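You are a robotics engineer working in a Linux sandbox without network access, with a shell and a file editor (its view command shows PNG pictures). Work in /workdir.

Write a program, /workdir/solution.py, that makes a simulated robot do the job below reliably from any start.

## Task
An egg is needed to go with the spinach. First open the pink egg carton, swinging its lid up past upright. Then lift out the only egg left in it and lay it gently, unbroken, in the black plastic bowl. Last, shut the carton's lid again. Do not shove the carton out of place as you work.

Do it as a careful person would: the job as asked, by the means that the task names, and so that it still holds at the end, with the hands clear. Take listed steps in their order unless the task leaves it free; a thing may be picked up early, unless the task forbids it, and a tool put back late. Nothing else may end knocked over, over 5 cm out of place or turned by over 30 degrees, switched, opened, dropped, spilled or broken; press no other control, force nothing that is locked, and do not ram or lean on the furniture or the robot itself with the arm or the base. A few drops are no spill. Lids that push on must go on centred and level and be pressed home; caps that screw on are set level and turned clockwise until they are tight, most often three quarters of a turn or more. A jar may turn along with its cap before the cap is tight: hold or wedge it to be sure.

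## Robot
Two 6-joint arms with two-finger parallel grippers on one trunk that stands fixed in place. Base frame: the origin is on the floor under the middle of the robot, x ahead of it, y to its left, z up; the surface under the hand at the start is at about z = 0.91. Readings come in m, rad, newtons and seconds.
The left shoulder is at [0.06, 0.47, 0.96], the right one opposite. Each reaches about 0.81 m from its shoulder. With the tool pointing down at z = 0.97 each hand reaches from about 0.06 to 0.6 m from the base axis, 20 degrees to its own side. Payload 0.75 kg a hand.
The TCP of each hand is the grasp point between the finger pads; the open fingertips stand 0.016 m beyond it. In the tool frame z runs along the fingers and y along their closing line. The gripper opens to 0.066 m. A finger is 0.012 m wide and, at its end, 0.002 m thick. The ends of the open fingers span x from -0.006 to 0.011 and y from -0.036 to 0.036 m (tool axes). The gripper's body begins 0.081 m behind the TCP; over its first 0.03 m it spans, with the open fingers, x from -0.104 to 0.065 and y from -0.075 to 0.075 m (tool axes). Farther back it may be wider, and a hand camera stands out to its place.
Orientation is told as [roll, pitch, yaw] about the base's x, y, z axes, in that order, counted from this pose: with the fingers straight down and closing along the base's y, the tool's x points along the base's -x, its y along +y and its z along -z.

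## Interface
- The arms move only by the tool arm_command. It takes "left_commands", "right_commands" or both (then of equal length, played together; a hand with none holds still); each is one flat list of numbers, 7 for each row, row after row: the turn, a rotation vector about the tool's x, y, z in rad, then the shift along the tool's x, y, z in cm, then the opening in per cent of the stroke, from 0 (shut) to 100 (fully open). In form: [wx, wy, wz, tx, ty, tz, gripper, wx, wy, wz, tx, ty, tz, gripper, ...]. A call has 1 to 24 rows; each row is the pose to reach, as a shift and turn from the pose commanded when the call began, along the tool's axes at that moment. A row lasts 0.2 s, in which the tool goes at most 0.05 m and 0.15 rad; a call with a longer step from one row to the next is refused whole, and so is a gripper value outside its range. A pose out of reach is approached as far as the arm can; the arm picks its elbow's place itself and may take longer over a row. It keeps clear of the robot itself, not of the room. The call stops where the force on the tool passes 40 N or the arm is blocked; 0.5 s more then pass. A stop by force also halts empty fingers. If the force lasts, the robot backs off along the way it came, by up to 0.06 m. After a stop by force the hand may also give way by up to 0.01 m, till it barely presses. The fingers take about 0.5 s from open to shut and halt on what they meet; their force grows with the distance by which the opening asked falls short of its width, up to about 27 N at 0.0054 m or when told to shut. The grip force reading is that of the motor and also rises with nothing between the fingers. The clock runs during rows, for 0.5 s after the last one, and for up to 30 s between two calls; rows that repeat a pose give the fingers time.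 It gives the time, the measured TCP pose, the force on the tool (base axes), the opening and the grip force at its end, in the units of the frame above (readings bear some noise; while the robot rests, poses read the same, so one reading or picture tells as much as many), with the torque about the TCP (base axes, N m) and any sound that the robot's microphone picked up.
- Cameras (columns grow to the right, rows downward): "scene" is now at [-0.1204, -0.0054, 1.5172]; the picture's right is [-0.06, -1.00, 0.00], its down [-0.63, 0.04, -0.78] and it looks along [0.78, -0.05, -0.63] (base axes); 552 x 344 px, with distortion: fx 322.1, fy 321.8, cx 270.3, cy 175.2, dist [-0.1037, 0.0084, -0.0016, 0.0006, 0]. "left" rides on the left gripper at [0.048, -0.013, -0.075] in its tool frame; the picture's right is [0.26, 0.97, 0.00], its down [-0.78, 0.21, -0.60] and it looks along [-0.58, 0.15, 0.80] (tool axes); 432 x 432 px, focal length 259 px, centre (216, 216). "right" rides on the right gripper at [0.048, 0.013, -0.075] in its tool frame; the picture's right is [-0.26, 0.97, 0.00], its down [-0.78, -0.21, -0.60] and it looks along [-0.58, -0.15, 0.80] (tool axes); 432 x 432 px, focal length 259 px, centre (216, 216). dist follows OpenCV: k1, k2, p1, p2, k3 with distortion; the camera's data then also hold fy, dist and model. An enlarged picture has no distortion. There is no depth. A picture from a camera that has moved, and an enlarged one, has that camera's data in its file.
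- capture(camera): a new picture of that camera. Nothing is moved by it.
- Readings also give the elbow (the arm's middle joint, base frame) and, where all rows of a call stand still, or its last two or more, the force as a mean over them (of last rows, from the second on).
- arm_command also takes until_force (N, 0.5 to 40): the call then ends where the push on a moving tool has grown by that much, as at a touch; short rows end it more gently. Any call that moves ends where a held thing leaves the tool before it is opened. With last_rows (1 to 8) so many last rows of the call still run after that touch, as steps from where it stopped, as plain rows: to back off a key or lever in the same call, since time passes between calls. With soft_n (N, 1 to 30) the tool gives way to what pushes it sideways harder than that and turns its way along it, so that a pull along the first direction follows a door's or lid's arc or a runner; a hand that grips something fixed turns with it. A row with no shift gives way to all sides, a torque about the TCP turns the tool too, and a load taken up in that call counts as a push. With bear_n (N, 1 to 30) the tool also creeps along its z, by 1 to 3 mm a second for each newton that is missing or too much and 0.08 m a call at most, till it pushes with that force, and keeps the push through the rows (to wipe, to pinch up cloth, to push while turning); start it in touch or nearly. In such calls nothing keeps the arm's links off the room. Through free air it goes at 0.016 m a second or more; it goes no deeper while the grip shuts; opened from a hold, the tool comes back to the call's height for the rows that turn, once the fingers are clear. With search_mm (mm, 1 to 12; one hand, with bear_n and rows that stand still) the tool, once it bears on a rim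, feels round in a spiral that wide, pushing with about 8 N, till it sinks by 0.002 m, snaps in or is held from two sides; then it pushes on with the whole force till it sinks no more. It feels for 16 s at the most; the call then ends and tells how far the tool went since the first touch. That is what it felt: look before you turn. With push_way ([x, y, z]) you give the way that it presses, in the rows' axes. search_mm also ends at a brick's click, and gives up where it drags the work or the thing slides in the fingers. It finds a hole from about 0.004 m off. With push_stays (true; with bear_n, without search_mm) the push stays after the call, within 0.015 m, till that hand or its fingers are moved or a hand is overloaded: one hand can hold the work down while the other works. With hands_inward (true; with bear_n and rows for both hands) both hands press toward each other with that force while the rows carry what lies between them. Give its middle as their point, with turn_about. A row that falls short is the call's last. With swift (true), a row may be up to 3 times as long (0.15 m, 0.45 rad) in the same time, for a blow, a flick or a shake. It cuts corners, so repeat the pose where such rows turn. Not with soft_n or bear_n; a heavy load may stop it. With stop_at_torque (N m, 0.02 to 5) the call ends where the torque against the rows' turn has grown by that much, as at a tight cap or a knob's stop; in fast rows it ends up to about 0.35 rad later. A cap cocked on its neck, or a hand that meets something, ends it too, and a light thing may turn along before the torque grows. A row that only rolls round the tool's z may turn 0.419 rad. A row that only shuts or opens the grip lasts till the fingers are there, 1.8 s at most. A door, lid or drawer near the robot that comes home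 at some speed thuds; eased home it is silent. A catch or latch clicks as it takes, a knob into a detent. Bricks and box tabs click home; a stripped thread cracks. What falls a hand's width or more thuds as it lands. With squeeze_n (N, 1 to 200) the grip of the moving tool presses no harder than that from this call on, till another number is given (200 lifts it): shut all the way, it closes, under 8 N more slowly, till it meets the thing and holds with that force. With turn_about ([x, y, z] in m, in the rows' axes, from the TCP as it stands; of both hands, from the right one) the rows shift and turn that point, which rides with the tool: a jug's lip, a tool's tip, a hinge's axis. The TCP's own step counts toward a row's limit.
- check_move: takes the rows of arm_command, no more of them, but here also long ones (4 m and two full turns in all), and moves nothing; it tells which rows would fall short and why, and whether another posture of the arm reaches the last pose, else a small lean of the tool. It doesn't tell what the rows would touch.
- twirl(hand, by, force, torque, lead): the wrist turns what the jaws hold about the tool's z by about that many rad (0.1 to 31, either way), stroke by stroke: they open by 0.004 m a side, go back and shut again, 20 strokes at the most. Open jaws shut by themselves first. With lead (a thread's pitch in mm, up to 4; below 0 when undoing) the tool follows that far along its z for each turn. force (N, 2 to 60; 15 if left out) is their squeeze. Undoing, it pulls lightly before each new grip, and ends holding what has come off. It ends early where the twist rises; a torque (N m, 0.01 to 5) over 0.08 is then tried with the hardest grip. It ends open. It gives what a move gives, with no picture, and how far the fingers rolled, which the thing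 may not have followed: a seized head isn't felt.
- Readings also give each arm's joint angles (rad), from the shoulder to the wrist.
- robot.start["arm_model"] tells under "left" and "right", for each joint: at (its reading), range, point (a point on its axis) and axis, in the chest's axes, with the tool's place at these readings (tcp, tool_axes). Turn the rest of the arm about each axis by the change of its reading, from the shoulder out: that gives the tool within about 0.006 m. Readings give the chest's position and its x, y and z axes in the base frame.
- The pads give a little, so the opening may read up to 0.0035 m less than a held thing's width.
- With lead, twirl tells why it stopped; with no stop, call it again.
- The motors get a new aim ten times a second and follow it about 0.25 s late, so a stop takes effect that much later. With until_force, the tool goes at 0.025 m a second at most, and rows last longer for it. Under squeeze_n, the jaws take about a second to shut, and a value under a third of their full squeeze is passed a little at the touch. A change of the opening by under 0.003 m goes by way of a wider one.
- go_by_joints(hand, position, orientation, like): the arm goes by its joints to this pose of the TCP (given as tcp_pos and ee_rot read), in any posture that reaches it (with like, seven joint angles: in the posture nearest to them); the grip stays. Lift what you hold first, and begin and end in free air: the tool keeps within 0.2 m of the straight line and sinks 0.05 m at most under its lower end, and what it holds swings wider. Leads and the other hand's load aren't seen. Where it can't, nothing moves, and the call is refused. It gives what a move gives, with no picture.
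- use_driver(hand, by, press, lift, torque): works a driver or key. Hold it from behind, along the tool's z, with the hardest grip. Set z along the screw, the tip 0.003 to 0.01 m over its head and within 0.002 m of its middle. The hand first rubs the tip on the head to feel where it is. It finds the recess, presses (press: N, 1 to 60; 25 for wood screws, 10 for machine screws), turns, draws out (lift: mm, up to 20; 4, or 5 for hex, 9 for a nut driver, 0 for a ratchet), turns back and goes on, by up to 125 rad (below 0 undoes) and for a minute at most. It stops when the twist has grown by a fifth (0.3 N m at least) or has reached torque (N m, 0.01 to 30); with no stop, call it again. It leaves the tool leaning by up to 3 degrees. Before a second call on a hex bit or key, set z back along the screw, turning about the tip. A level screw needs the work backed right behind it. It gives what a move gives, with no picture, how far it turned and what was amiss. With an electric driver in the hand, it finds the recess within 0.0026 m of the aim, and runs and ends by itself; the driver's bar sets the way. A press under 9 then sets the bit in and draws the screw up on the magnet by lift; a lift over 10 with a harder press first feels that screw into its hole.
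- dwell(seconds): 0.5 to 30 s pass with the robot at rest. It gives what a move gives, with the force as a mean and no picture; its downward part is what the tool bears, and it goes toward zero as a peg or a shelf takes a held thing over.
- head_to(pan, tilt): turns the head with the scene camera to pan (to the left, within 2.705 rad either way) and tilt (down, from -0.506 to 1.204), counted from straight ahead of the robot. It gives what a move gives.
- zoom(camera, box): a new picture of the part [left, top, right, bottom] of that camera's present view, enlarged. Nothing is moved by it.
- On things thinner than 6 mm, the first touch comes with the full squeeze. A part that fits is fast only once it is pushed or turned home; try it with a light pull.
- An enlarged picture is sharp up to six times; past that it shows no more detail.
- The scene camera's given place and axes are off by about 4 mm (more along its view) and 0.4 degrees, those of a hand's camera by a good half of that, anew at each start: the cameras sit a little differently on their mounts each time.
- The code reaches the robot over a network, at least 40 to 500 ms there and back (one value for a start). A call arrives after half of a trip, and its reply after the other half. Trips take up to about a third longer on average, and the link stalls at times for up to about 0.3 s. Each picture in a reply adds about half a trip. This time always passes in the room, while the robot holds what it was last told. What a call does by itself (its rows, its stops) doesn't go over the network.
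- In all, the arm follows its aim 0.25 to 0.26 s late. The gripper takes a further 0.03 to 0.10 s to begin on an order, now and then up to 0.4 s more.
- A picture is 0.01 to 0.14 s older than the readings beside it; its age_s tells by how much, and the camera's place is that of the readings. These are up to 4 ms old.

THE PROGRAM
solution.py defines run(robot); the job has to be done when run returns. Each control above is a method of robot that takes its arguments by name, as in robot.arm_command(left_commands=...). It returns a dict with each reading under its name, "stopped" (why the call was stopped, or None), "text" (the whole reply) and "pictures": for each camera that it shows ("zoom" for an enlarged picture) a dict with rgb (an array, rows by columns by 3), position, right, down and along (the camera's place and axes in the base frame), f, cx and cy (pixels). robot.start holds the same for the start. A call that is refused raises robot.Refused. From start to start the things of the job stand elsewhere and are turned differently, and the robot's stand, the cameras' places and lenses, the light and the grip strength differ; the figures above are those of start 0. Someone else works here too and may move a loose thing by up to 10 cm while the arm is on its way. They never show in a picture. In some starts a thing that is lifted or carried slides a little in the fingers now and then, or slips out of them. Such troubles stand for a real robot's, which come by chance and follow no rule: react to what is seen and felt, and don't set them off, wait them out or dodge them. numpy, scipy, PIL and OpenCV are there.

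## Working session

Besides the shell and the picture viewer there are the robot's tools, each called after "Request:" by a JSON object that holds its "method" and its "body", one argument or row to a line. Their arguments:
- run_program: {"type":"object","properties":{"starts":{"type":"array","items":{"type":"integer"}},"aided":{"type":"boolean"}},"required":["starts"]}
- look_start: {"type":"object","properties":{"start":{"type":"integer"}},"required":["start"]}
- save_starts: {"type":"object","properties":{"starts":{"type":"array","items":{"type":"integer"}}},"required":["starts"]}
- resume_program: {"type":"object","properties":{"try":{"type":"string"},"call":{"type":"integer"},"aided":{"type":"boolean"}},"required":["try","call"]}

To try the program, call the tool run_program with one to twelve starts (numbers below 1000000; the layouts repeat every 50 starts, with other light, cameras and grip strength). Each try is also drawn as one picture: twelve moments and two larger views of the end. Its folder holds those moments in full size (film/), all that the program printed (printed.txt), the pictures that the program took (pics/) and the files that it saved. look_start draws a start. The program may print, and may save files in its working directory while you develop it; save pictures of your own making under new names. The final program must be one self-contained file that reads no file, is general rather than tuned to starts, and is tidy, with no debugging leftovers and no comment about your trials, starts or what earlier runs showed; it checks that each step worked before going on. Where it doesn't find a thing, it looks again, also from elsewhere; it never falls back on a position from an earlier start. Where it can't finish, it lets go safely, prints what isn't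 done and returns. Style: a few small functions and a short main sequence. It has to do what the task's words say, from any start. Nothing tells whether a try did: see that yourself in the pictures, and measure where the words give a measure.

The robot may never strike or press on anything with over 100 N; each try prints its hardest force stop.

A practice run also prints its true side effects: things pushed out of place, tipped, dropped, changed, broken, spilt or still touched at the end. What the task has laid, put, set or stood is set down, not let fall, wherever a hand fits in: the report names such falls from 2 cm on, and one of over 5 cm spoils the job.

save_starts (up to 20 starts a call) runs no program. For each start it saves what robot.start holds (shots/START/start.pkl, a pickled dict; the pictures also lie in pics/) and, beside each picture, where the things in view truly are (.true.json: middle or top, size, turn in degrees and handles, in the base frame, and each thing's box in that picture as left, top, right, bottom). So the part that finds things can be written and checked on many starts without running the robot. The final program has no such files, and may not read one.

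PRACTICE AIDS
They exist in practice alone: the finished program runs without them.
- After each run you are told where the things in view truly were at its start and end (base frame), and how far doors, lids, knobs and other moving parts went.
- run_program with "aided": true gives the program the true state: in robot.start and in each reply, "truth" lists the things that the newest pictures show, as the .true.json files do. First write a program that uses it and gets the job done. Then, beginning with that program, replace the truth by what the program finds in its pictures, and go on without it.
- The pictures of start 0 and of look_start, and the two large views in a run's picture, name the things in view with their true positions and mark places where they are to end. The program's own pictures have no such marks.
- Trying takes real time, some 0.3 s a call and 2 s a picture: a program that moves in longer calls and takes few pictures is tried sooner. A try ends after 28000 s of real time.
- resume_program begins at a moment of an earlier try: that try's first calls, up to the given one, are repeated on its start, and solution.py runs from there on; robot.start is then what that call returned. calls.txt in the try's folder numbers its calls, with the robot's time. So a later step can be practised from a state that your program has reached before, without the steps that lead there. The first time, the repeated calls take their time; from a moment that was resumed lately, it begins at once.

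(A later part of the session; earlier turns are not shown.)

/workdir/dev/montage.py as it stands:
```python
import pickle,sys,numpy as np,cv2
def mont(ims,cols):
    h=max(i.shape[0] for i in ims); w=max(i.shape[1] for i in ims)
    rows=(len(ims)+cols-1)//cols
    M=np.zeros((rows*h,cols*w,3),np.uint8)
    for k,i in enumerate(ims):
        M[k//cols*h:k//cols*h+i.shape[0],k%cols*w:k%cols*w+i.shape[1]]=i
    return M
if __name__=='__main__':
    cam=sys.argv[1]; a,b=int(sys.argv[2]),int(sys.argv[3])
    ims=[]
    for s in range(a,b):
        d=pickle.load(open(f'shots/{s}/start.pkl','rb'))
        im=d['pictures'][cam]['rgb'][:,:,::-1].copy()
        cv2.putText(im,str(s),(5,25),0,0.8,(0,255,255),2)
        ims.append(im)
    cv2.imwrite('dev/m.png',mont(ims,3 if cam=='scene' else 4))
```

View /workdir/dev/m.png

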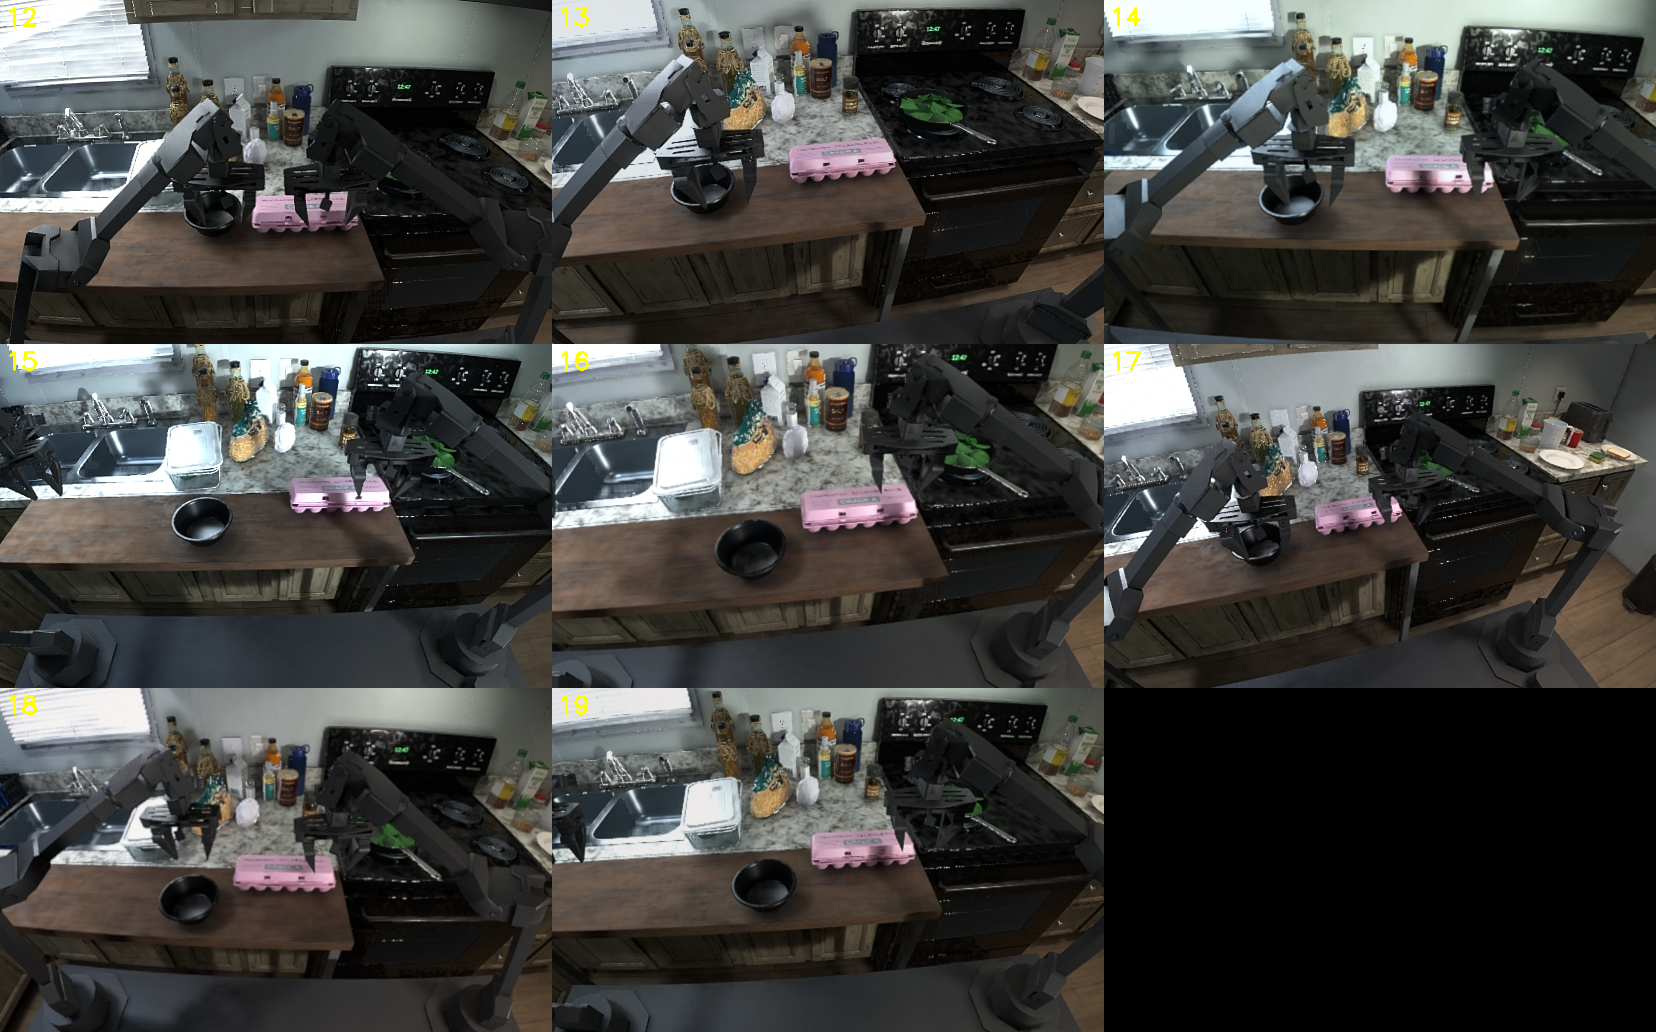

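```bash
cd /workdir; cat > dev/lib0.py <<'E'
import numpy as np, cv2, pickle
from scipy.spatial.transform import Rotation as Rot
R0 = np.diag([-1., 1., -1.])
def rot_of(rpy): return Rot.from_euler('xyz', rpy).as_matrix() @ R0
def rpy_of(R): return Rot.from_matrix(R @ R0).as_euler('xyz')
class Bot:
    def __init__(s, robot):
        s.r = robot; s.last = robot.start; s.grip = {'left': 100., 'right': 100.}
    def pose(s, h): return np.array(s.last[h+'_tcp_pos']), rot_of(s.last[h+'_ee_rot'])
    def do(s, name, **kw):
        rep = getattr(s.r, name)(**kw)
        if 'left_tcp_pos' in rep: s.last = rep
        return rep
    def rows(s, h, poses, step=0.03, turn=0.12, grip=None):
        p0, Q0 = s.pose(h)
        if grip is not None: s.grip[h] = grip
        out = []; p, Q = p0, Q0
        for p1, Q1 in poses:
            w = Rot.from_matrix(Q.T @ Q1).as_rotvec()
            n = int(max(1, np.ceil(np.linalg.norm(p1-p)/step), np.ceil(np.linalg.norm(w)/turn)))
            for k in range(1, n+1):
                out.append((p+(p1-p)*k/n, Q @ Rot.from_rotvec(w*k/n).as_matrix()))
            p, Q = np.array(p1), Q1
        return out
    def move(s, h, poses, step=0.03, turn=0.12, grip=None, **kw):
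        pts = s.rows(h, [(np.array(p, float), Q) for p, Q in poses], step, turn, grip)
        pb, Qb = s.pose(h)
        for i in range(0, len(pts), 24):
            flat = []
            for p, Q in pts[i:i+24]:
                flat += list(Rot.from_matrix(Qb.T @ Q).as_rotvec()) + list(100*Qb.T @ (p-pb)) + [s.grip[h]]
            rep = s.do('arm_command', **{h+'_commands': [float(x) for x in flat]}, **kw)
            pb, Qb = pts[i:i+24][-1]
            if rep['stopped']: print('STOP', rep['stopped']); break
        return rep
def project(pic, P):
    d = np.atleast_2d(P) - pic['position']
    x, y, z = d @ pic['right'], d @ pic['down'], d @ pic['along']
    x, y = x/z, y/z
    if 'dist' in pic:
        k1, k2, p1, p2, k3 = pic['dist']; r2 = x*x+y*y; g = 1+k1*r2+k2*r2*r2+k3*r2**3
        x, y = x*g+2*p1*x*y+p2*(r2+2*x*x), y*g+p1*(r2+2*y*y)+2*p2*x*y
    return np.stack([pic['f']*x+pic['cx'], pic.get('fy', pic['f'])*y+pic['cy']], 1)
def truth(rep): return {t['name']: t for t in (rep['truth']['things'] if isinstance(rep['truth'], dict) else rep['truth'])}
E
cat > dev/e1.py <<'E'
def run(robot):
    b = Bot(robot)
    import os; print(os.getcwd(), os.listdir('.'))
    print(robot.start['truth'])
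    T = truth(robot.start); c = np.array(T['egg carton']['centre'])
    pic = robot.start['pictures']['scene']
    u, v = project(pic, b.pose('right')[0]+[0,0,0.06])[0]
    rep = b.do('zoom', camera='scene', box=[int(u-80), int(v-70), int(u+80), int(v+50)]); print(rep['text'], rep.keys())
    rep = b.move('right', [([0.25, -0.45, 1.16], rot_of([0, 0, 0]))]); print(rep['text'], list(rep['pictures']))
    u, v = project(pic, c+[0,0,0.02])[0]
    rep = b.do('zoom', camera='scene', box=[int(u-75), int(v-45), int(u+75), int(v+45)])
    print({k: (v if k != 'rgb' else v.shape) for k, v in rep['pictures']['zoom'].items()})
    rep = b.move('right', [([0.28, -0.25, 1.1], rot_of([0, -0.5, 0])), ([0.33, -0.2, 1.0], rot_of([0, -0.6, 0.0]))]); print(rep['text'])
    rep = b.do('capture', camera='right'); print(rep['text'])
    rep = b.move('right', [([0.36, -0.25, 0.97], rot_of([0, -1.0, 0.3]))]); print(rep['text'])
    rep = b.do('capture', camera='right')
    rep = b.do('zoom', camera='right', box=[116, 60, 316, 260])
    rep = b.move('left', [([0.33, 0.15, 1.1], rot_of([0, -0.6, -1.2]))]); print(rep['text'])
    rep = b.do('capture', camera='left')
    rep = b.do('zoom', camera='left', box=[116, 100, 316, 300])
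    print(robot.check_move(right_commands=[0,0,0,0,0,50,100]))
    u, v = project(pic, b.pose('right')[0])[0]
    rep = b.do('zoom', camera='scene', box=[int(u-90), int(v-70), int(u+90), int(v+70)])
E
cat dev/lib0.py dev/e1.py > solution.py
```

```text
(no output)
```

Request:
{"method": "run_program", "body": {
  "starts": [0],
  "aided": true
}}

```text
start 0: the program ran to its end; ended at 16 s after 13 calls; force stops 0; side effects: none; picture: runs/003_start0/film.png
truly, at the start (base frame, m): egg carton lid middle [0.453, -0.17, 0.979], turned to 6.8 degrees (shut 0.0, open 165.0); black plastic bowl middle [0.338, 0.123, 0.939], turned -74.0 degrees; egg carton middle [0.45, -0.17, 0.93], turned -90.0 degrees; spinach leaf middle [0.596, 0.322, 0.918], turned -69.0 degrees; salad tub lid middle [0.675, 0.298, 0.999], turned 11.0 degrees
truly, at the end (base frame, m): egg carton lid middle [0.453, -0.17, 0.979], turned to 6.8 degrees (shut 0.0, open 165.0); egg middle [0.426, -0.146, 0.945], turned -140.0 degrees; black plastic bowl middle [0.338, 0.123, 0.939], turned -74.0 degrees; egg carton middle [0.45, -0.17, 0.93], turned -90.0 degrees; spinach leaf middle [0.593, -0.479, 0.977], turned -42.0 degrees; spinach leaf middle [0.617, -0.458, 0.973], turned 107.0 degrees; spinach leaf middle [0.589, -0.49, 0.971], turned -47.0 degrees; spinach leaf middle [0.618, -0.465, 0.975], turned 104.0 degrees; spinach leaf middle [0.572, -0.517, 0.979], turned 10.0 degrees; spinach leaf middle [0.579, -0.53, 0.98], turned -169.0 degrees; spinach leaf middle [0.657, -0.453, 0.973], turned 84.0 degrees; spinach leaf middle [0.664, -0.456, 0.979], turned 80.0 degrees; spinach leaf middle [0.629, -0.514, 0.971], turned -22.0 degrees; salad tub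 lid middle [0.675, 0.298, 0.999], turned 11.0 degrees; spinach leaf middle [0.58, -0.562, 0.974], turned -140.0 degrees; clear salad tub middle [0.667, 0.29, 0.952], turned 5.0 degrees
truly, parts that move: egg carton lid turns from 0 (shut) to 165 (open) degrees: 6.8 at the start, 6.8 to 6.8 on the way, 6.8 at the end
d 0.0 rad; no clear posture reaches the last pose from here)', 'truth': [{'name': 'egg carton lid', 'centre': [0.453, -0.17, 0.979], 'handles': [[0.4, -0.17, 0.966]], 'moves': 'turns', 'axis': [0.0, 1.0, 0.0], 'pivot': [0.503, -0.17, 0.95], 'now': 6.8, 'shut_open': [0.0, 165.0]}, {'name': 'egg', 'centre': [0.426, -0.146, 0.945], 'size': [0.042, 0.042, 0.056], 'yaw': -140.0, 'tilt': 1, 'foot_top_z': [0.916, 0.973]}, {'name': 'black plastic bowl', 'centre': [0.338, 0.123, 0.939], 'size': [0.152, 0.148, 0.059], 'yaw': -74.0, 'tilt': 0, 'foot_top_z': [0.91, 0.969]}, {'name': 'egg carton', 'centre': [0.45, -0.17, 0.93], 'size': [0.289, 0.099, 0.04], 'yaw': -90.0, 'tilt': 0, 'foot_top_z': [0.91, 0.95]}, {'name': 'spinach leaf', 'centre': [0.593, -0.479, 0.977], 'size': [0.061, 0.037, 0.008], 'yaw': -42.0, 'tilt': 10, 'foot_top_z': [0.967, 0.986]}, {'name': 'spinach leaf', 'centre': [0.589, -0.49, 0.971], 'size': [0.067, 0.044, 0.009], 'yaw': -47.0, 'tilt': 8, 'foot_top_z': [0.961, 0.982]}, {'name': 'spinach leaf', 'centre': [0.572, -0.517, 0.979], 'size': [0.057, 0.04, 0.007], 'yaw': 10.0, 'tilt': 27, 'foot_top_z': [0.961, 0.996]}, {'name': 'spinach leaf', 'centre': [0.596, 0.322, 0.918], 'size': [0.071, 0.037, 0.009], 'yaw': -69.0, 'tilt': 6, 'foot_top_z': [0.91, 0.927]}, {'name': 'spinach leaf', 'centre': [0.579, -0.53, 0.98], 'size': [0.07, 0.042, 0.008], 'yaw': -169.0, 'tilt': 12, 'foot_top_z': [0.968, 0.991]}, {'name': 'spinach leaf', 'centre': [0.664, -0.456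, 0.979], 'size': [0.074, 0.044, 0.008], 'yaw': 80.0, 'tilt': 3, 'foot_top_z': [0.972, 0.985]}, {'name': 'spinach leaf', 'centre': [0.629, -0.514, 0.971], 'size': [0.065, 0.045, 0.009], 'yaw': -22.0, 'tilt': 11, 'foot_top_z': [0.962, 0.981]}, {'name': 'salad tub lid', 'centre': [0.675, 0.298, 0.999], 'size': [0.3, 0.18, 0.008], 'yaw': 11.0, 'tilt': 0, 'foot_top_z': [0.995, 1.003]}, {'name': 'spinach leaf', 'centre': [0.58, -0.562, 0.974], 'size': [0.058, 0.044, 0.007], 'yaw': -140.0, 'tilt': 24, 'foot_top_z': [0.956, 0.992]}, {'name': 'clear salad tub', 'centre': [0.667, 0.29, 0.952], 'size': [0.29, 0.17, 0.085], 'yaw': 5.0, 'tilt': 0, 'foot_top_z': [0.91, 0.995]}, {'name': 'frying pan', 'centre': [0.574, -0.547, 0.979], 'size': [0.246, 0.414, 0.075], 'yaw': -78.0, 'tilt': 0, 'foot_top_z': [0.941, 1.016], 'handles': [[0.446, -0.575, 0.997]]}, {'name': 'spinach leaf', 'centre': [0.636, -0.532, 0.98], 'size': [0.069, 0.043, 0.008], 'yaw': -57.0, 'tilt': 11, 'foot_top_z': [0.971, 0.989]}], 'pictures': {}}
```

```bash
cd /workdir; ls -R runs/003_start0 | head -80; cat runs/003_start0/calls.txt; cut -c1-400 runs/003_start0/printed.txt | head -150
```

```text
runs/003_start0:
calls.txt
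film
film.png
pics
printed.txt
solution.py

runs/003_start0/film:
00_0s.png
01_0s.png
02_7s.png
03_7s.png
04_7s.png
05_7s.png
06_14s.png
07_14s.png
08_14s.png
09_14s.png
10_16s.png
11_16s.png

runs/003_start0/pics:
000_left.json
000_left.png
000_right.json
000_right.png
000_scene.json
000_scene.png
001_zoom.json
001_zoom.png
003_zoom.json
003_zoom.png
006_right.json
006_right.png
008_right.json
008_right.png
009_zoom.json
009_zoom.png
012_left.json
012_left.png
013_zoom.json
013_zoom.png
015_zoom.json
015_zoom.png
1 0.2 s zoom
2 3.1 s arm_command
3 3.5 s zoom
4 6.9 s arm_command
5 7.3 s capture
6 9.4 s arm_command
7 9.8 s capture
8 10.3 s zoom
9 13.8 s arm_command
10 14.2 s capture
11 14.7 s zoom
12 15.3 s check_move
13 15.7 s zoom
/workdir/runs/003_start0 ['.link', 'solution.py', 'printed.txt', 'pics']
[{'name': 'egg carton lid', 'centre': [0.453, -0.17, 0.979], 'handles': [[0.4, -0.17, 0.966]], 'moves': 'turns', 'axis': [0.0, 1.0, 0.0], 'pivot': [0.503, -0.17, 0.95], 'now': 6.8, 'shut_open': [0.0, 165.0]}, {'name': 'black plastic bowl', 'centre': [0.338, 0.123, 0.939], 'size': [0.152, 0.148, 0.059], 'yaw': -74.0, 'tilt': 0, 'foot_top_z': [0.91, 0.969]}, {'name': 'egg carton', 'centre': [0.45, -
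2.78 times; it has an f, cx and cy of its own dict_keys(['stopped', 'text', '2.78 times; it has an f, cx and cy of its own', 'truth', 'pictures'])
t: 3.1
left_tcp_pos: [0.2999, 0.4696, 1.1572]
left_ee_rot: [0.0, 0.011, 0.002]
left_wrist_force: [-0.3, -0.8, -2.1]
left_moment: [0.02, -0.26, 0.04]
left_finger_gap: 0.0663
left_finger_force: 0.1
left_joint angles: [0.002, -0.337, 0.0, 1.587, 0.0, 1.901, 0.003]
left_elbow: [0.0167, 0.471, 1.2641]
right_tcp_pos: [0.2528, -0.449, 1.1578]
right_ee_rot: [0.009, 0.005, 0.002]
right_wrist_force: [11.6, 2.9, 9.2]
right_moment: [-0.04, -0.41, -0.1]
right_finger_gap: 0.0661
right_finger_force: 0.1
right_joint angles: [0.098, -0.483, 0.0, 1.7, 0.01, 1.93, 0.099]
right_elbow: [-0.0258, -0.4774, 1.254]
right joints allow a turn about the tool's z of: [2.967, -3.142]
chest position: [-0.0001, -0.0, 0.9601]
chest axes: [[1.0, 0.0, 0.0], [0.0, 1.0, 0.0], [0.0, 0.0, 1.0]]
head pan, tilt: [-0.061, 0.679] []
{'position': array([-0.1204, -0.0054,  1.5172]), 'right': array([-0.0619, -0.9981,  0.    ]), 'down': array([-0.6266,  0.0388, -0.7784]), 'along': array([ 0.7769, -0.0482, -0.6278]), 'f': 1161.9, 'cx': 88.2, 'cy': 58.8, 'age_s': 0.033, 'rgb': (347, 552, 3)}
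t: 6.9
left_tcp_pos: [0.2998, 0.4696, 1.1573]
left_ee_rot: [0.0, 0.011, 0.002]
left_wrist_force: [-1.0, 0.0, -1.1]
left_moment: [0.07, -0.17, 0.03]
left_finger_gap: 0.0663
left_finger_force: 0.1
left_joint angles: [0.002, -0.337, 0.0, 1.587, 0.0, 1.902, 0.003]
left_elbow: [0.0167, 0.471, 1.2641]
right_tcp_pos: [0.3273, -0.1998, 1.0078]
right_ee_rot: [0.009, -0.609, -0.007]
right_wrist_force: [0.0, 3.0, 7.8]
right_moment: [-0.27, 0.21, -0.24]
right_finger_gap: 0.0661
right_finger_force: 0.1
right_joint angles: [1.052, -0.117, 0.0, 2.002, -0.62, 1.016, 1.326]
right_elbow: [0.0732, -0.4506, 1.2658]
right joints allow a turn about the tool's z of: [1.745, -4.363]
chest position: [-0.0001, -0.0, 0.9601]
chest axes: [[1.0, 0.0, 0.0], [0.0, 1.0, 0.0], [0.0, 0.0, 1.0]]
head pan, tilt: [-0.061, 0.679]
taken
t: 9.4
left_tcp_pos: [0.2998, 0.4696, 1.1573]
left_ee_rot: [0.0, 0.011, 0.002]
left_wrist_force: [-0.6, -0.1, -1.4]
left_moment: [0.03, -0.17, -0.02]
left_finger_gap: 0.0663
left_finger_force: 0.0
left_joint angles: [0.002, -0.335, 0.0, 1.587, 0.0, 1.902, 0.003]
left_elbow: [0.0167, 0.471, 1.2641]
right_tcp_pos: [0.363, -0.2509, 0.9608]
right_ee_rot: [-0.021, -0.981, 0.311]
right_wrist_force: [7.1, 12.2, -3.3]
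right_moment: [-0.08, -0.13, -0.22]
right_finger_gap: 0.0661
right_finger_force: 0.0
right_joint angles: [0.876, -0.211, 0.0, 2.484, -1.613, 0.48, 1.962]
right_elbow: [0.0584, -0.4731, 1.2642]
right joints allow a turn about the tool's z of: [1.047, -5.061]
chest position: [-0.0001, -0.0, 0.9601]
chest axes: [[1.0, 0.0, 0.0], [0.0, 1.0, 0.0], [0.0, 0.0, 1.0]]
head pan, tilt: [-0.061, 0.679]
t: 13.8
left_tcp_pos: [0.3282, 0.1546, 1.0955]
left_ee_rot: [0.005, -0.581, -1.194]
left_wrist_force: [-8.5, 8.2, -7.6]
left_moment: [0.34, 0.17, -0.08]
left_finger_gap: 0.0663
left_finger_force: 0.0
left_joint angles: [0.756, -0.159, 0.0, 1.74, 0.267, 1.038, -0.511]
left_elbow: [0.0679, 0.4616, 1.2635]
right_tcp_pos: [0.3623, -0.2516, 0.9603]
right_ee_rot: [-0.03, -0.982, 0.328]
right_wrist_force: [6.1, 11.4, -3.7]
right_moment: [-0.11, -0.11, -0.29]
right_finger_gap: 0.0661
right_finger_force: 0.1
right_joint angles: [0.871, -0.215, 0.0, 2.491, -1.635, 0.473, 1.969]
right_elbow: [0.0559, -0.4739, 1.2651]
left joints allow a turn about the tool's z of: [2.443, -3.491]
chest position: [-0.0001, -0.0, 0.9601]
chest axes: [[1.0, 0.0, 0.0], [0.0, 1.0, 0.0], [0.0, 0.0, 1.0]]
head pan, tilt: [-0.061, 0.679]
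{'stopped': None, 'text': 'right hand would fall short: row 1 (row 1: joint 2 at its end (1 is at the shoulder); short by 0.075 m and 0.0 rad; no clear posture reaches the last pose from here)', 'right hand would fall short': 'row 1 (row 1: joint 2 at its end (1 is at the shoulder); short by 0.075 m and 0.0 rad; no clear posture reaches the last pose from here)', 'truth': [{'name': 'egg carton lid
```

View /workdir/runs/003_start0/film.png

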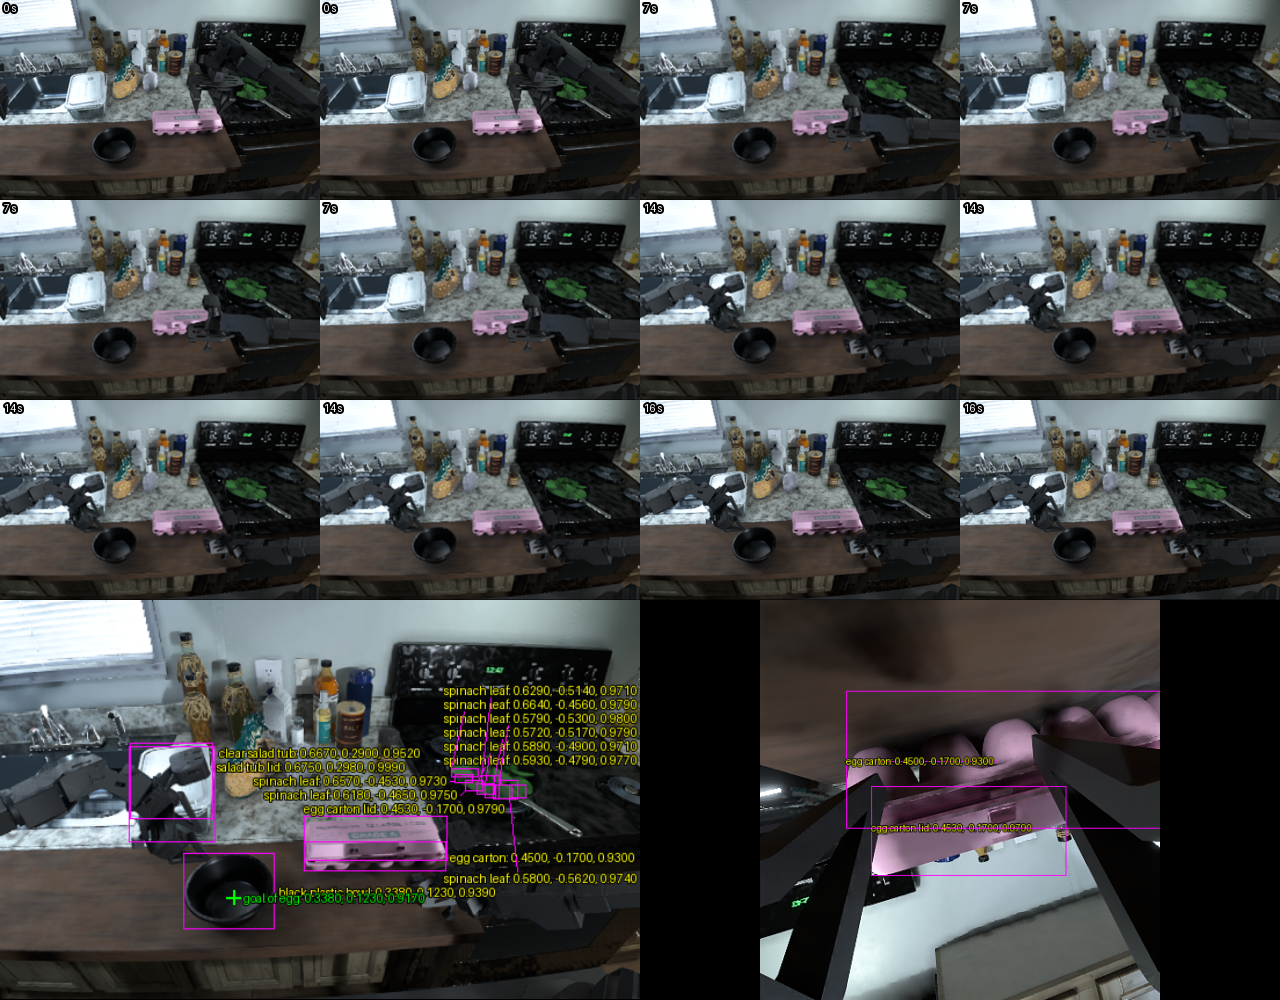

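```bash
cd /workdir; cat > dev/mm.py <<'E'
import sys,cv2,os
sys.path.insert(0,'/workdir/dev')
from montage import mont
# usage: mm.py cols scale files...
cols=int(sys.argv[1]); sc=float(sys.argv[2])
ims=[]
for f in sys.argv[3:]:
    im=cv2.imread(f); im=cv2.resize(im,None,fx=sc,fy=sc,interpolation=cv2.INTER_CUBIC if sc>1 else cv2.INTER_AREA)
    p=f.split('/'); lab=(p[1] if p[0]=='runs' else '')+' '+p[-1][:-4]
    cv2.putText(im,lab,(4,14),0,0.45,(0,255,255),1); ims.append(im)
cv2.imwrite('/workdir/dev/m.png',mont(ims,cols))
E
P=runs/003_start0/pics; python3 dev/mm.py 3 1.1 $P/001_zoom.png $P/003_zoom.png $P/015_zoom.png $P/006_right.png $P/008_right.png $P/009_zoom.png $P/012_left.png $P/013_zoom.png
```

```text
(no output)
```

View /workdir/dev/m.png

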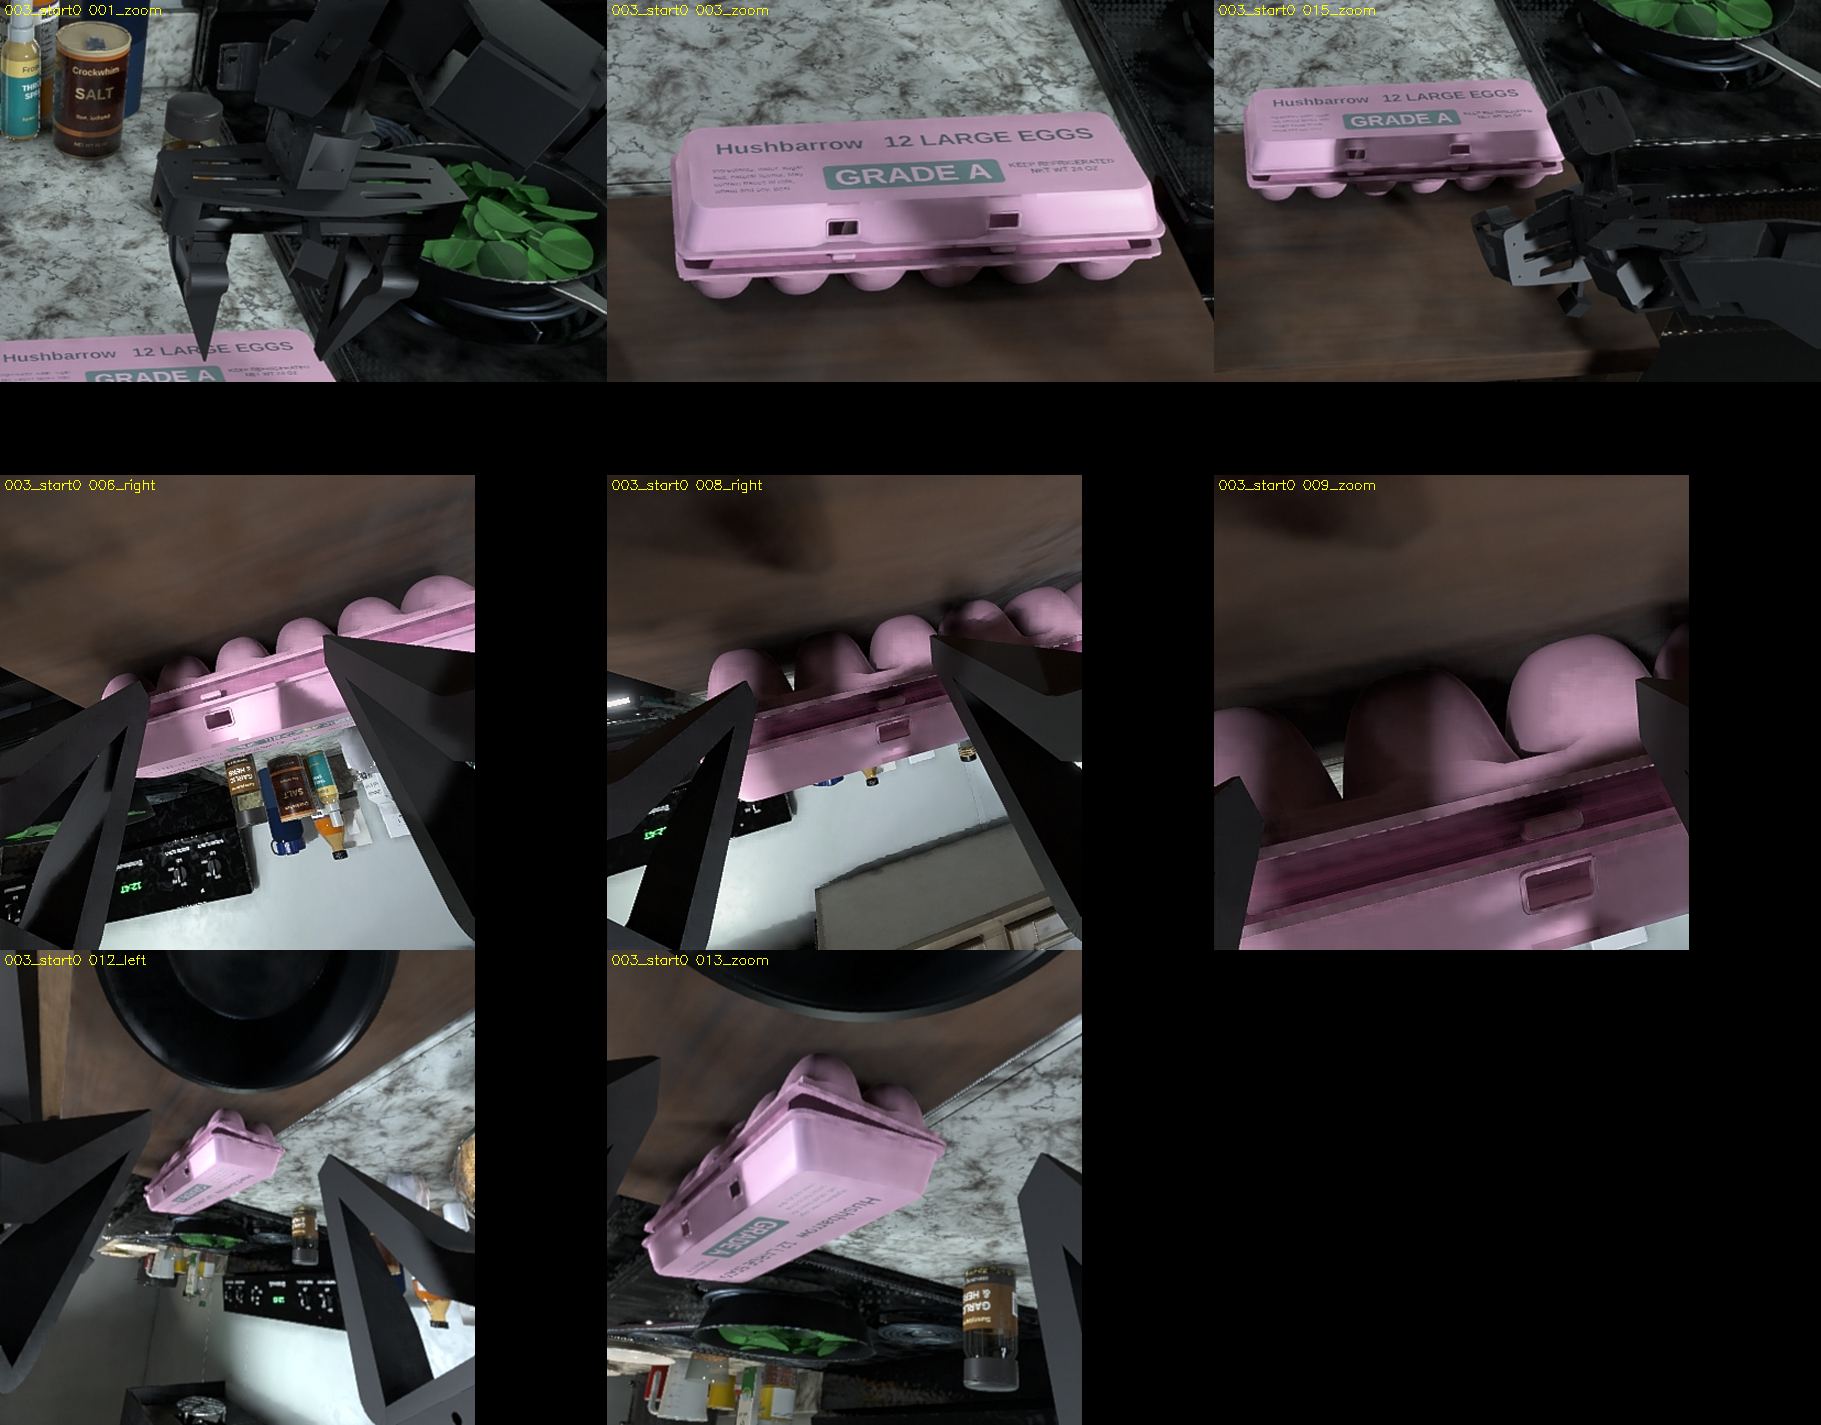

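```bash
cd /workdir; P=runs/003_start0/pics; python3 dev/mm.py 1 3 $P/003_zoom.png; cp dev/m.png dev/m1.png;  python3 dev/mm.py 2 2 $P/006_right.png $P/013_zoom.png
```

```text
(no output)
```

View /workdir/dev/m1.png

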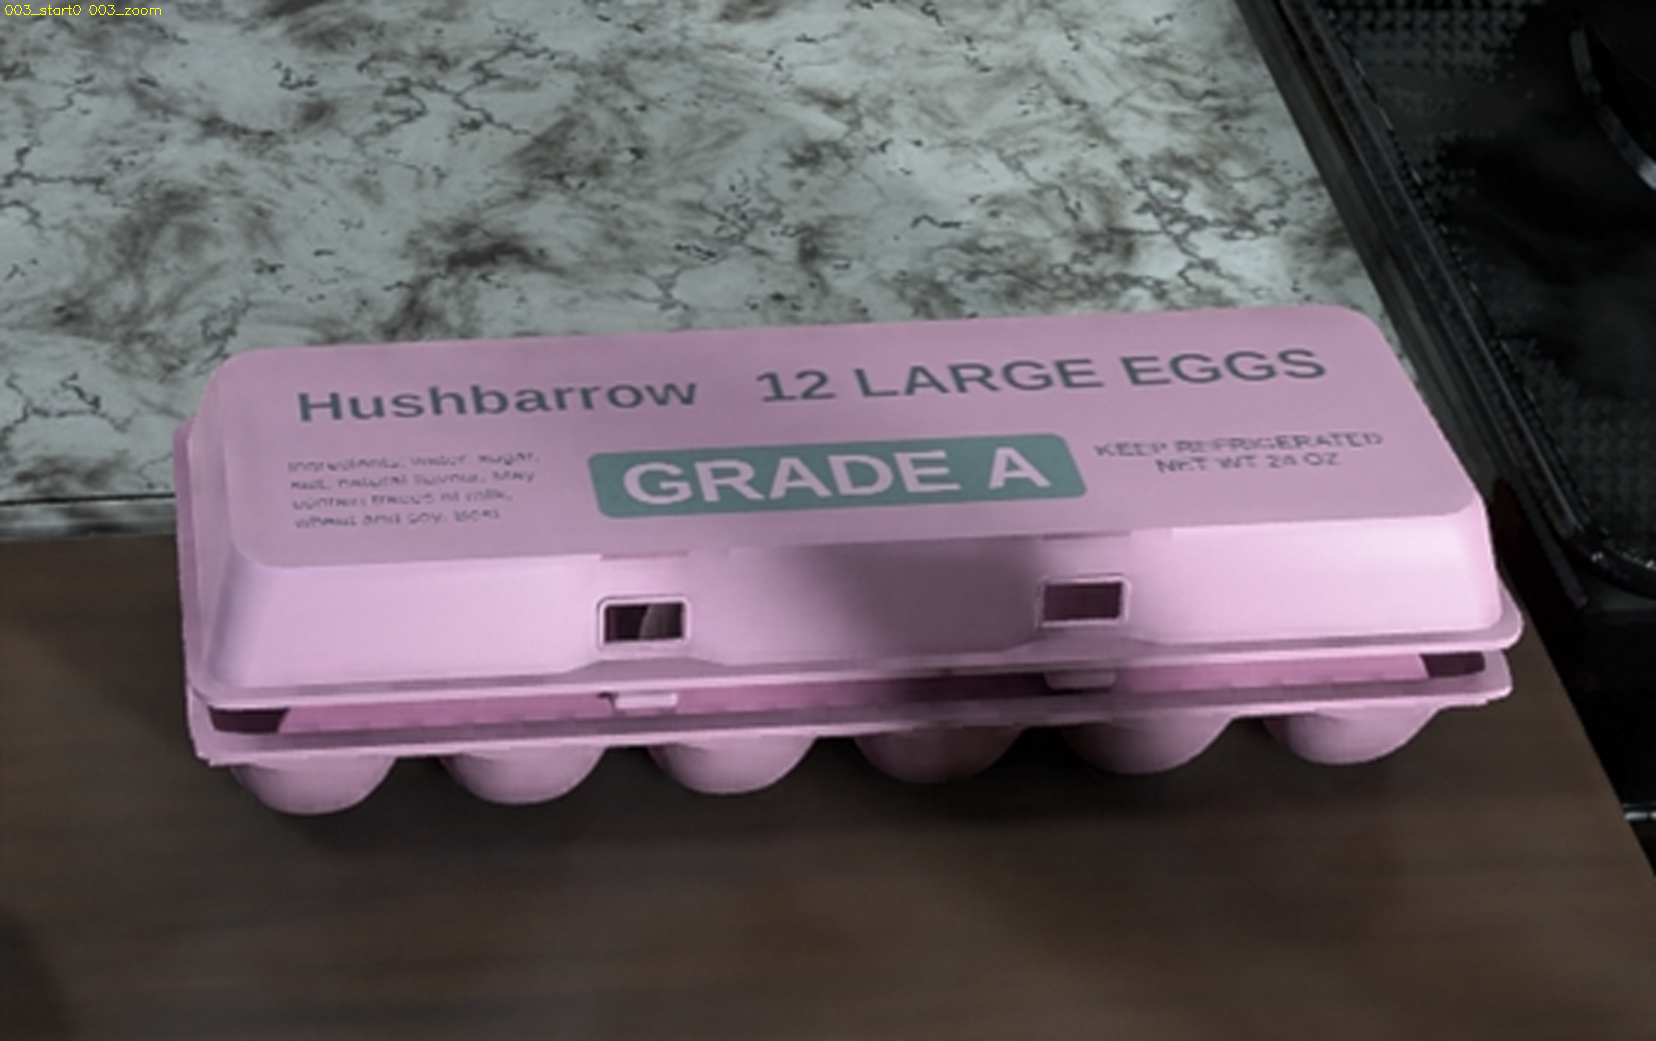

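View /workdir/dev/m.png

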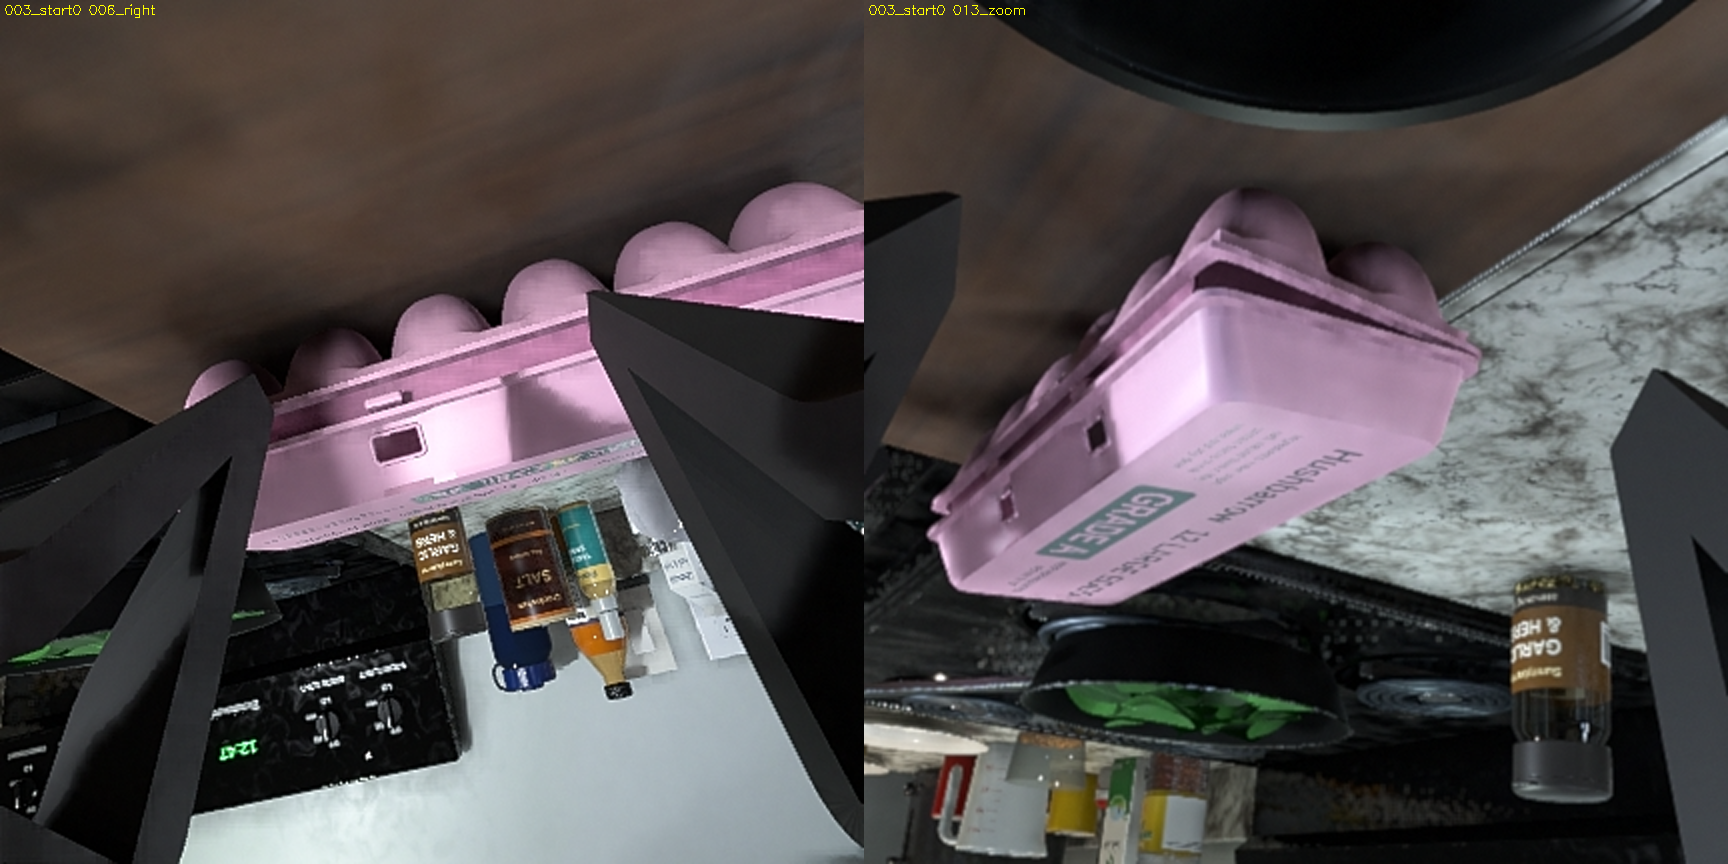

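```bash
cd /workdir; cat >> dev/lib0.py <<'E'
LOG = []
def snap(b, cam, box=None, tag=''):
    rep = b.do('capture', camera=cam) if box is None else b.do('zoom', camera=cam, box=[int(x) for x in box])
    pic = rep['pictures'][cam if box is None else 'zoom']
    LOG.append(dict(cam=cam, tag=tag, pic=pic, read={k: v for k, v in b.last.items() if k not in ('pictures',)}))
    return pic
def save(): pickle.dump(LOG, open('log.pkl', 'wb'))
E
cat > dev/e2.py <<'E'
def run(robot):
    b = Bot(robot)
    T = truth(robot.start); c = np.array(T['egg carton']['centre'])
    pic = robot.start['pictures']['scene']
    views = [([-0.15, -0.05, 0.2], [0, 0, 0]), ([-0.08, 0.0, 0.17], [0, 0.2, 0]), ([0.0, 0.0, 0.15], [0, 0.4, 0.3]),
             ([-0.08, -0.08, 0.12], [0, 0, 0.0]), ([-0.08, 0.08, 0.12], [0, 0, 0.3]),([-0.13, 0.05, 0.11], [0, -0.3, 0.0]),
             ([-0.13, -0.0, 0.08], [0, -0.5, 0.2]), ([-0.12, -0.08, 0.05], [0, -0.8, 0.0]), ([-0.09, -0.1, 0.04], [0, -0.95, 0.0]),
             ([-0.12, -0.17, 0.07], [0, -0.6, 0.8]), ([-0.05, -0.22, 0.12], [0, -0.3, 1.3]), ([-0.15, -0.2, 0.2], [0, 0, 0.4])]
    for k, (d, e) in enumerate(views):
        b.move('right', [(c+d, rot_of(e))])
        snap(b, 'right')
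    b.move('right', [([0.25, -0.45, 1.16], rot_of([0, 0, 0]))], grip=0)
    snap(b, 'right', tag='shut')
    u, v = project(pic, c+[0,0,0.02])[0]
    snap(b, 'scene', [u-75, v-45, u+75, v+45])
    snap(b, 'scene', [u-75, v-30, u+15, v+26])
    snap(b, 'scene', [u-15, v-30, u+75, v+26])
    for d, e in [([-0.1, 0.32, 0.17], [0, -0.4, -1.3]), ([-0.04, 0.23, 0.08], [0, -0.65, -1.57])]:
        b.move('left', [(c+d, rot_of(e))])
        snap(b, 'left')
    snap(b, 'left', [116, 100, 316, 300])
    save()
E
cat dev/lib0.py dev/e2.py > solution.py
```

```text
(no output)
```

Request:
{"method": "run_program", "body": {
  "starts": [0],
  "aided": true
}}

```text
start 0: the program ran to its end; ended at 38 s after 34 calls; force stops 0; side effects: none; picture: runs/004_start0/film.png
truly, at the start (base frame, m): egg carton lid middle [0.453, -0.17, 0.979], turned to 6.8 degrees (shut 0.0, open 165.0); black plastic bowl middle [0.338, 0.123, 0.939], turned -74.0 degrees; egg carton middle [0.45, -0.17, 0.93], turned -90.0 degrees; spinach leaf middle [0.596, 0.322, 0.918], turned -69.0 degrees; salad tub lid middle [0.675, 0.298, 0.999], turned 11.0 degrees
truly, at the end (base frame, m): egg carton lid middle [0.453, -0.17, 0.979], turned to 6.8 degrees (shut 0.0, open 165.0); black plastic bowl middle [0.338, 0.123, 0.939], turned -74.0 degrees; egg carton middle [0.45, -0.17, 0.93], turned -90.0 degrees; spinach leaf middle [0.596, 0.322, 0.918], turned -69.0 degrees; clear salad tub middle [0.667, 0.29, 0.952], turned 5.0 degrees; salad tub lid middle [0.675, 0.298, 0.999], turned 11.0 degrees; spinach leaf middle [0.572, -0.517, 0.979], turned 10.0 degrees; bag of shredded cheese middle [0.788, 0.106, 0.964]; spinach leaf middle [0.579, -0.53, 0.98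], turned -169.0 degrees; crumpled clear bag middle [0.787, -0.028, 0.951]; spinach leaf middle [0.589, -0.49, 0.971], turned -47.0 degrees; spinach leaf middle [0.593, -0.479, 0.977], turned -42.0 degrees; spinach leaf middle [0.58, -0.562, 0.974], turned -140.0 degrees; spinach leaf middle [0.618, -0.465, 0.975], turned 104.0 degrees; spinach leaf middle [0.604, -0.59, 0.972], turned -126.0 degrees; spinach leaf middle [0.629, -0.514, 0.971], turned -22.0 degrees
truly, parts that move: egg carton lid turns from 0 (shut) to 165 (open) degrees: 6.8 at the start, 6.8 to 6.8 on the way, 6.8 at the end; seasoning jar flip lid turns from 0 (shut) to 150 (open) degrees: -0 at the start, -0 to -0 on the way, -0 at the end
```

```bash
cd /workdir; cat > dev/showlog.py <<'E'
import sys,pickle,cv2,numpy as np
sys.path.insert(0,'/workdir/dev')
from montage import mont
L=pickle.load(open(sys.argv[1]+'/log.pkl','rb'))
cols=int(sys.argv[2]); sc=float(sys.argv[3])
idx=eval(sys.argv[4]) if len(sys.argv)>4 else range(len(L))
ims=[]
for k in idx:
    if k>=len(L): continue
    im=cv2.resize(L[k]['pic']['rgb'][:,:,::-1],None,fx=sc,fy=sc,interpolation=cv2.INTER_CUBIC if sc>1 else cv2.INTER_AREA)
    cv2.putText(im,f"{k} {L[k]['cam']} {L[k]['tag']}",(4,14),0,0.5,(0,255,255),1); ims.append(im)
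cv2.imwrite('/workdir/dev/m.png',mont(ims,cols))
E
python3 dev/showlog.py runs/004_start0 4 1 "range(13)"
```

```text
(no output)
```

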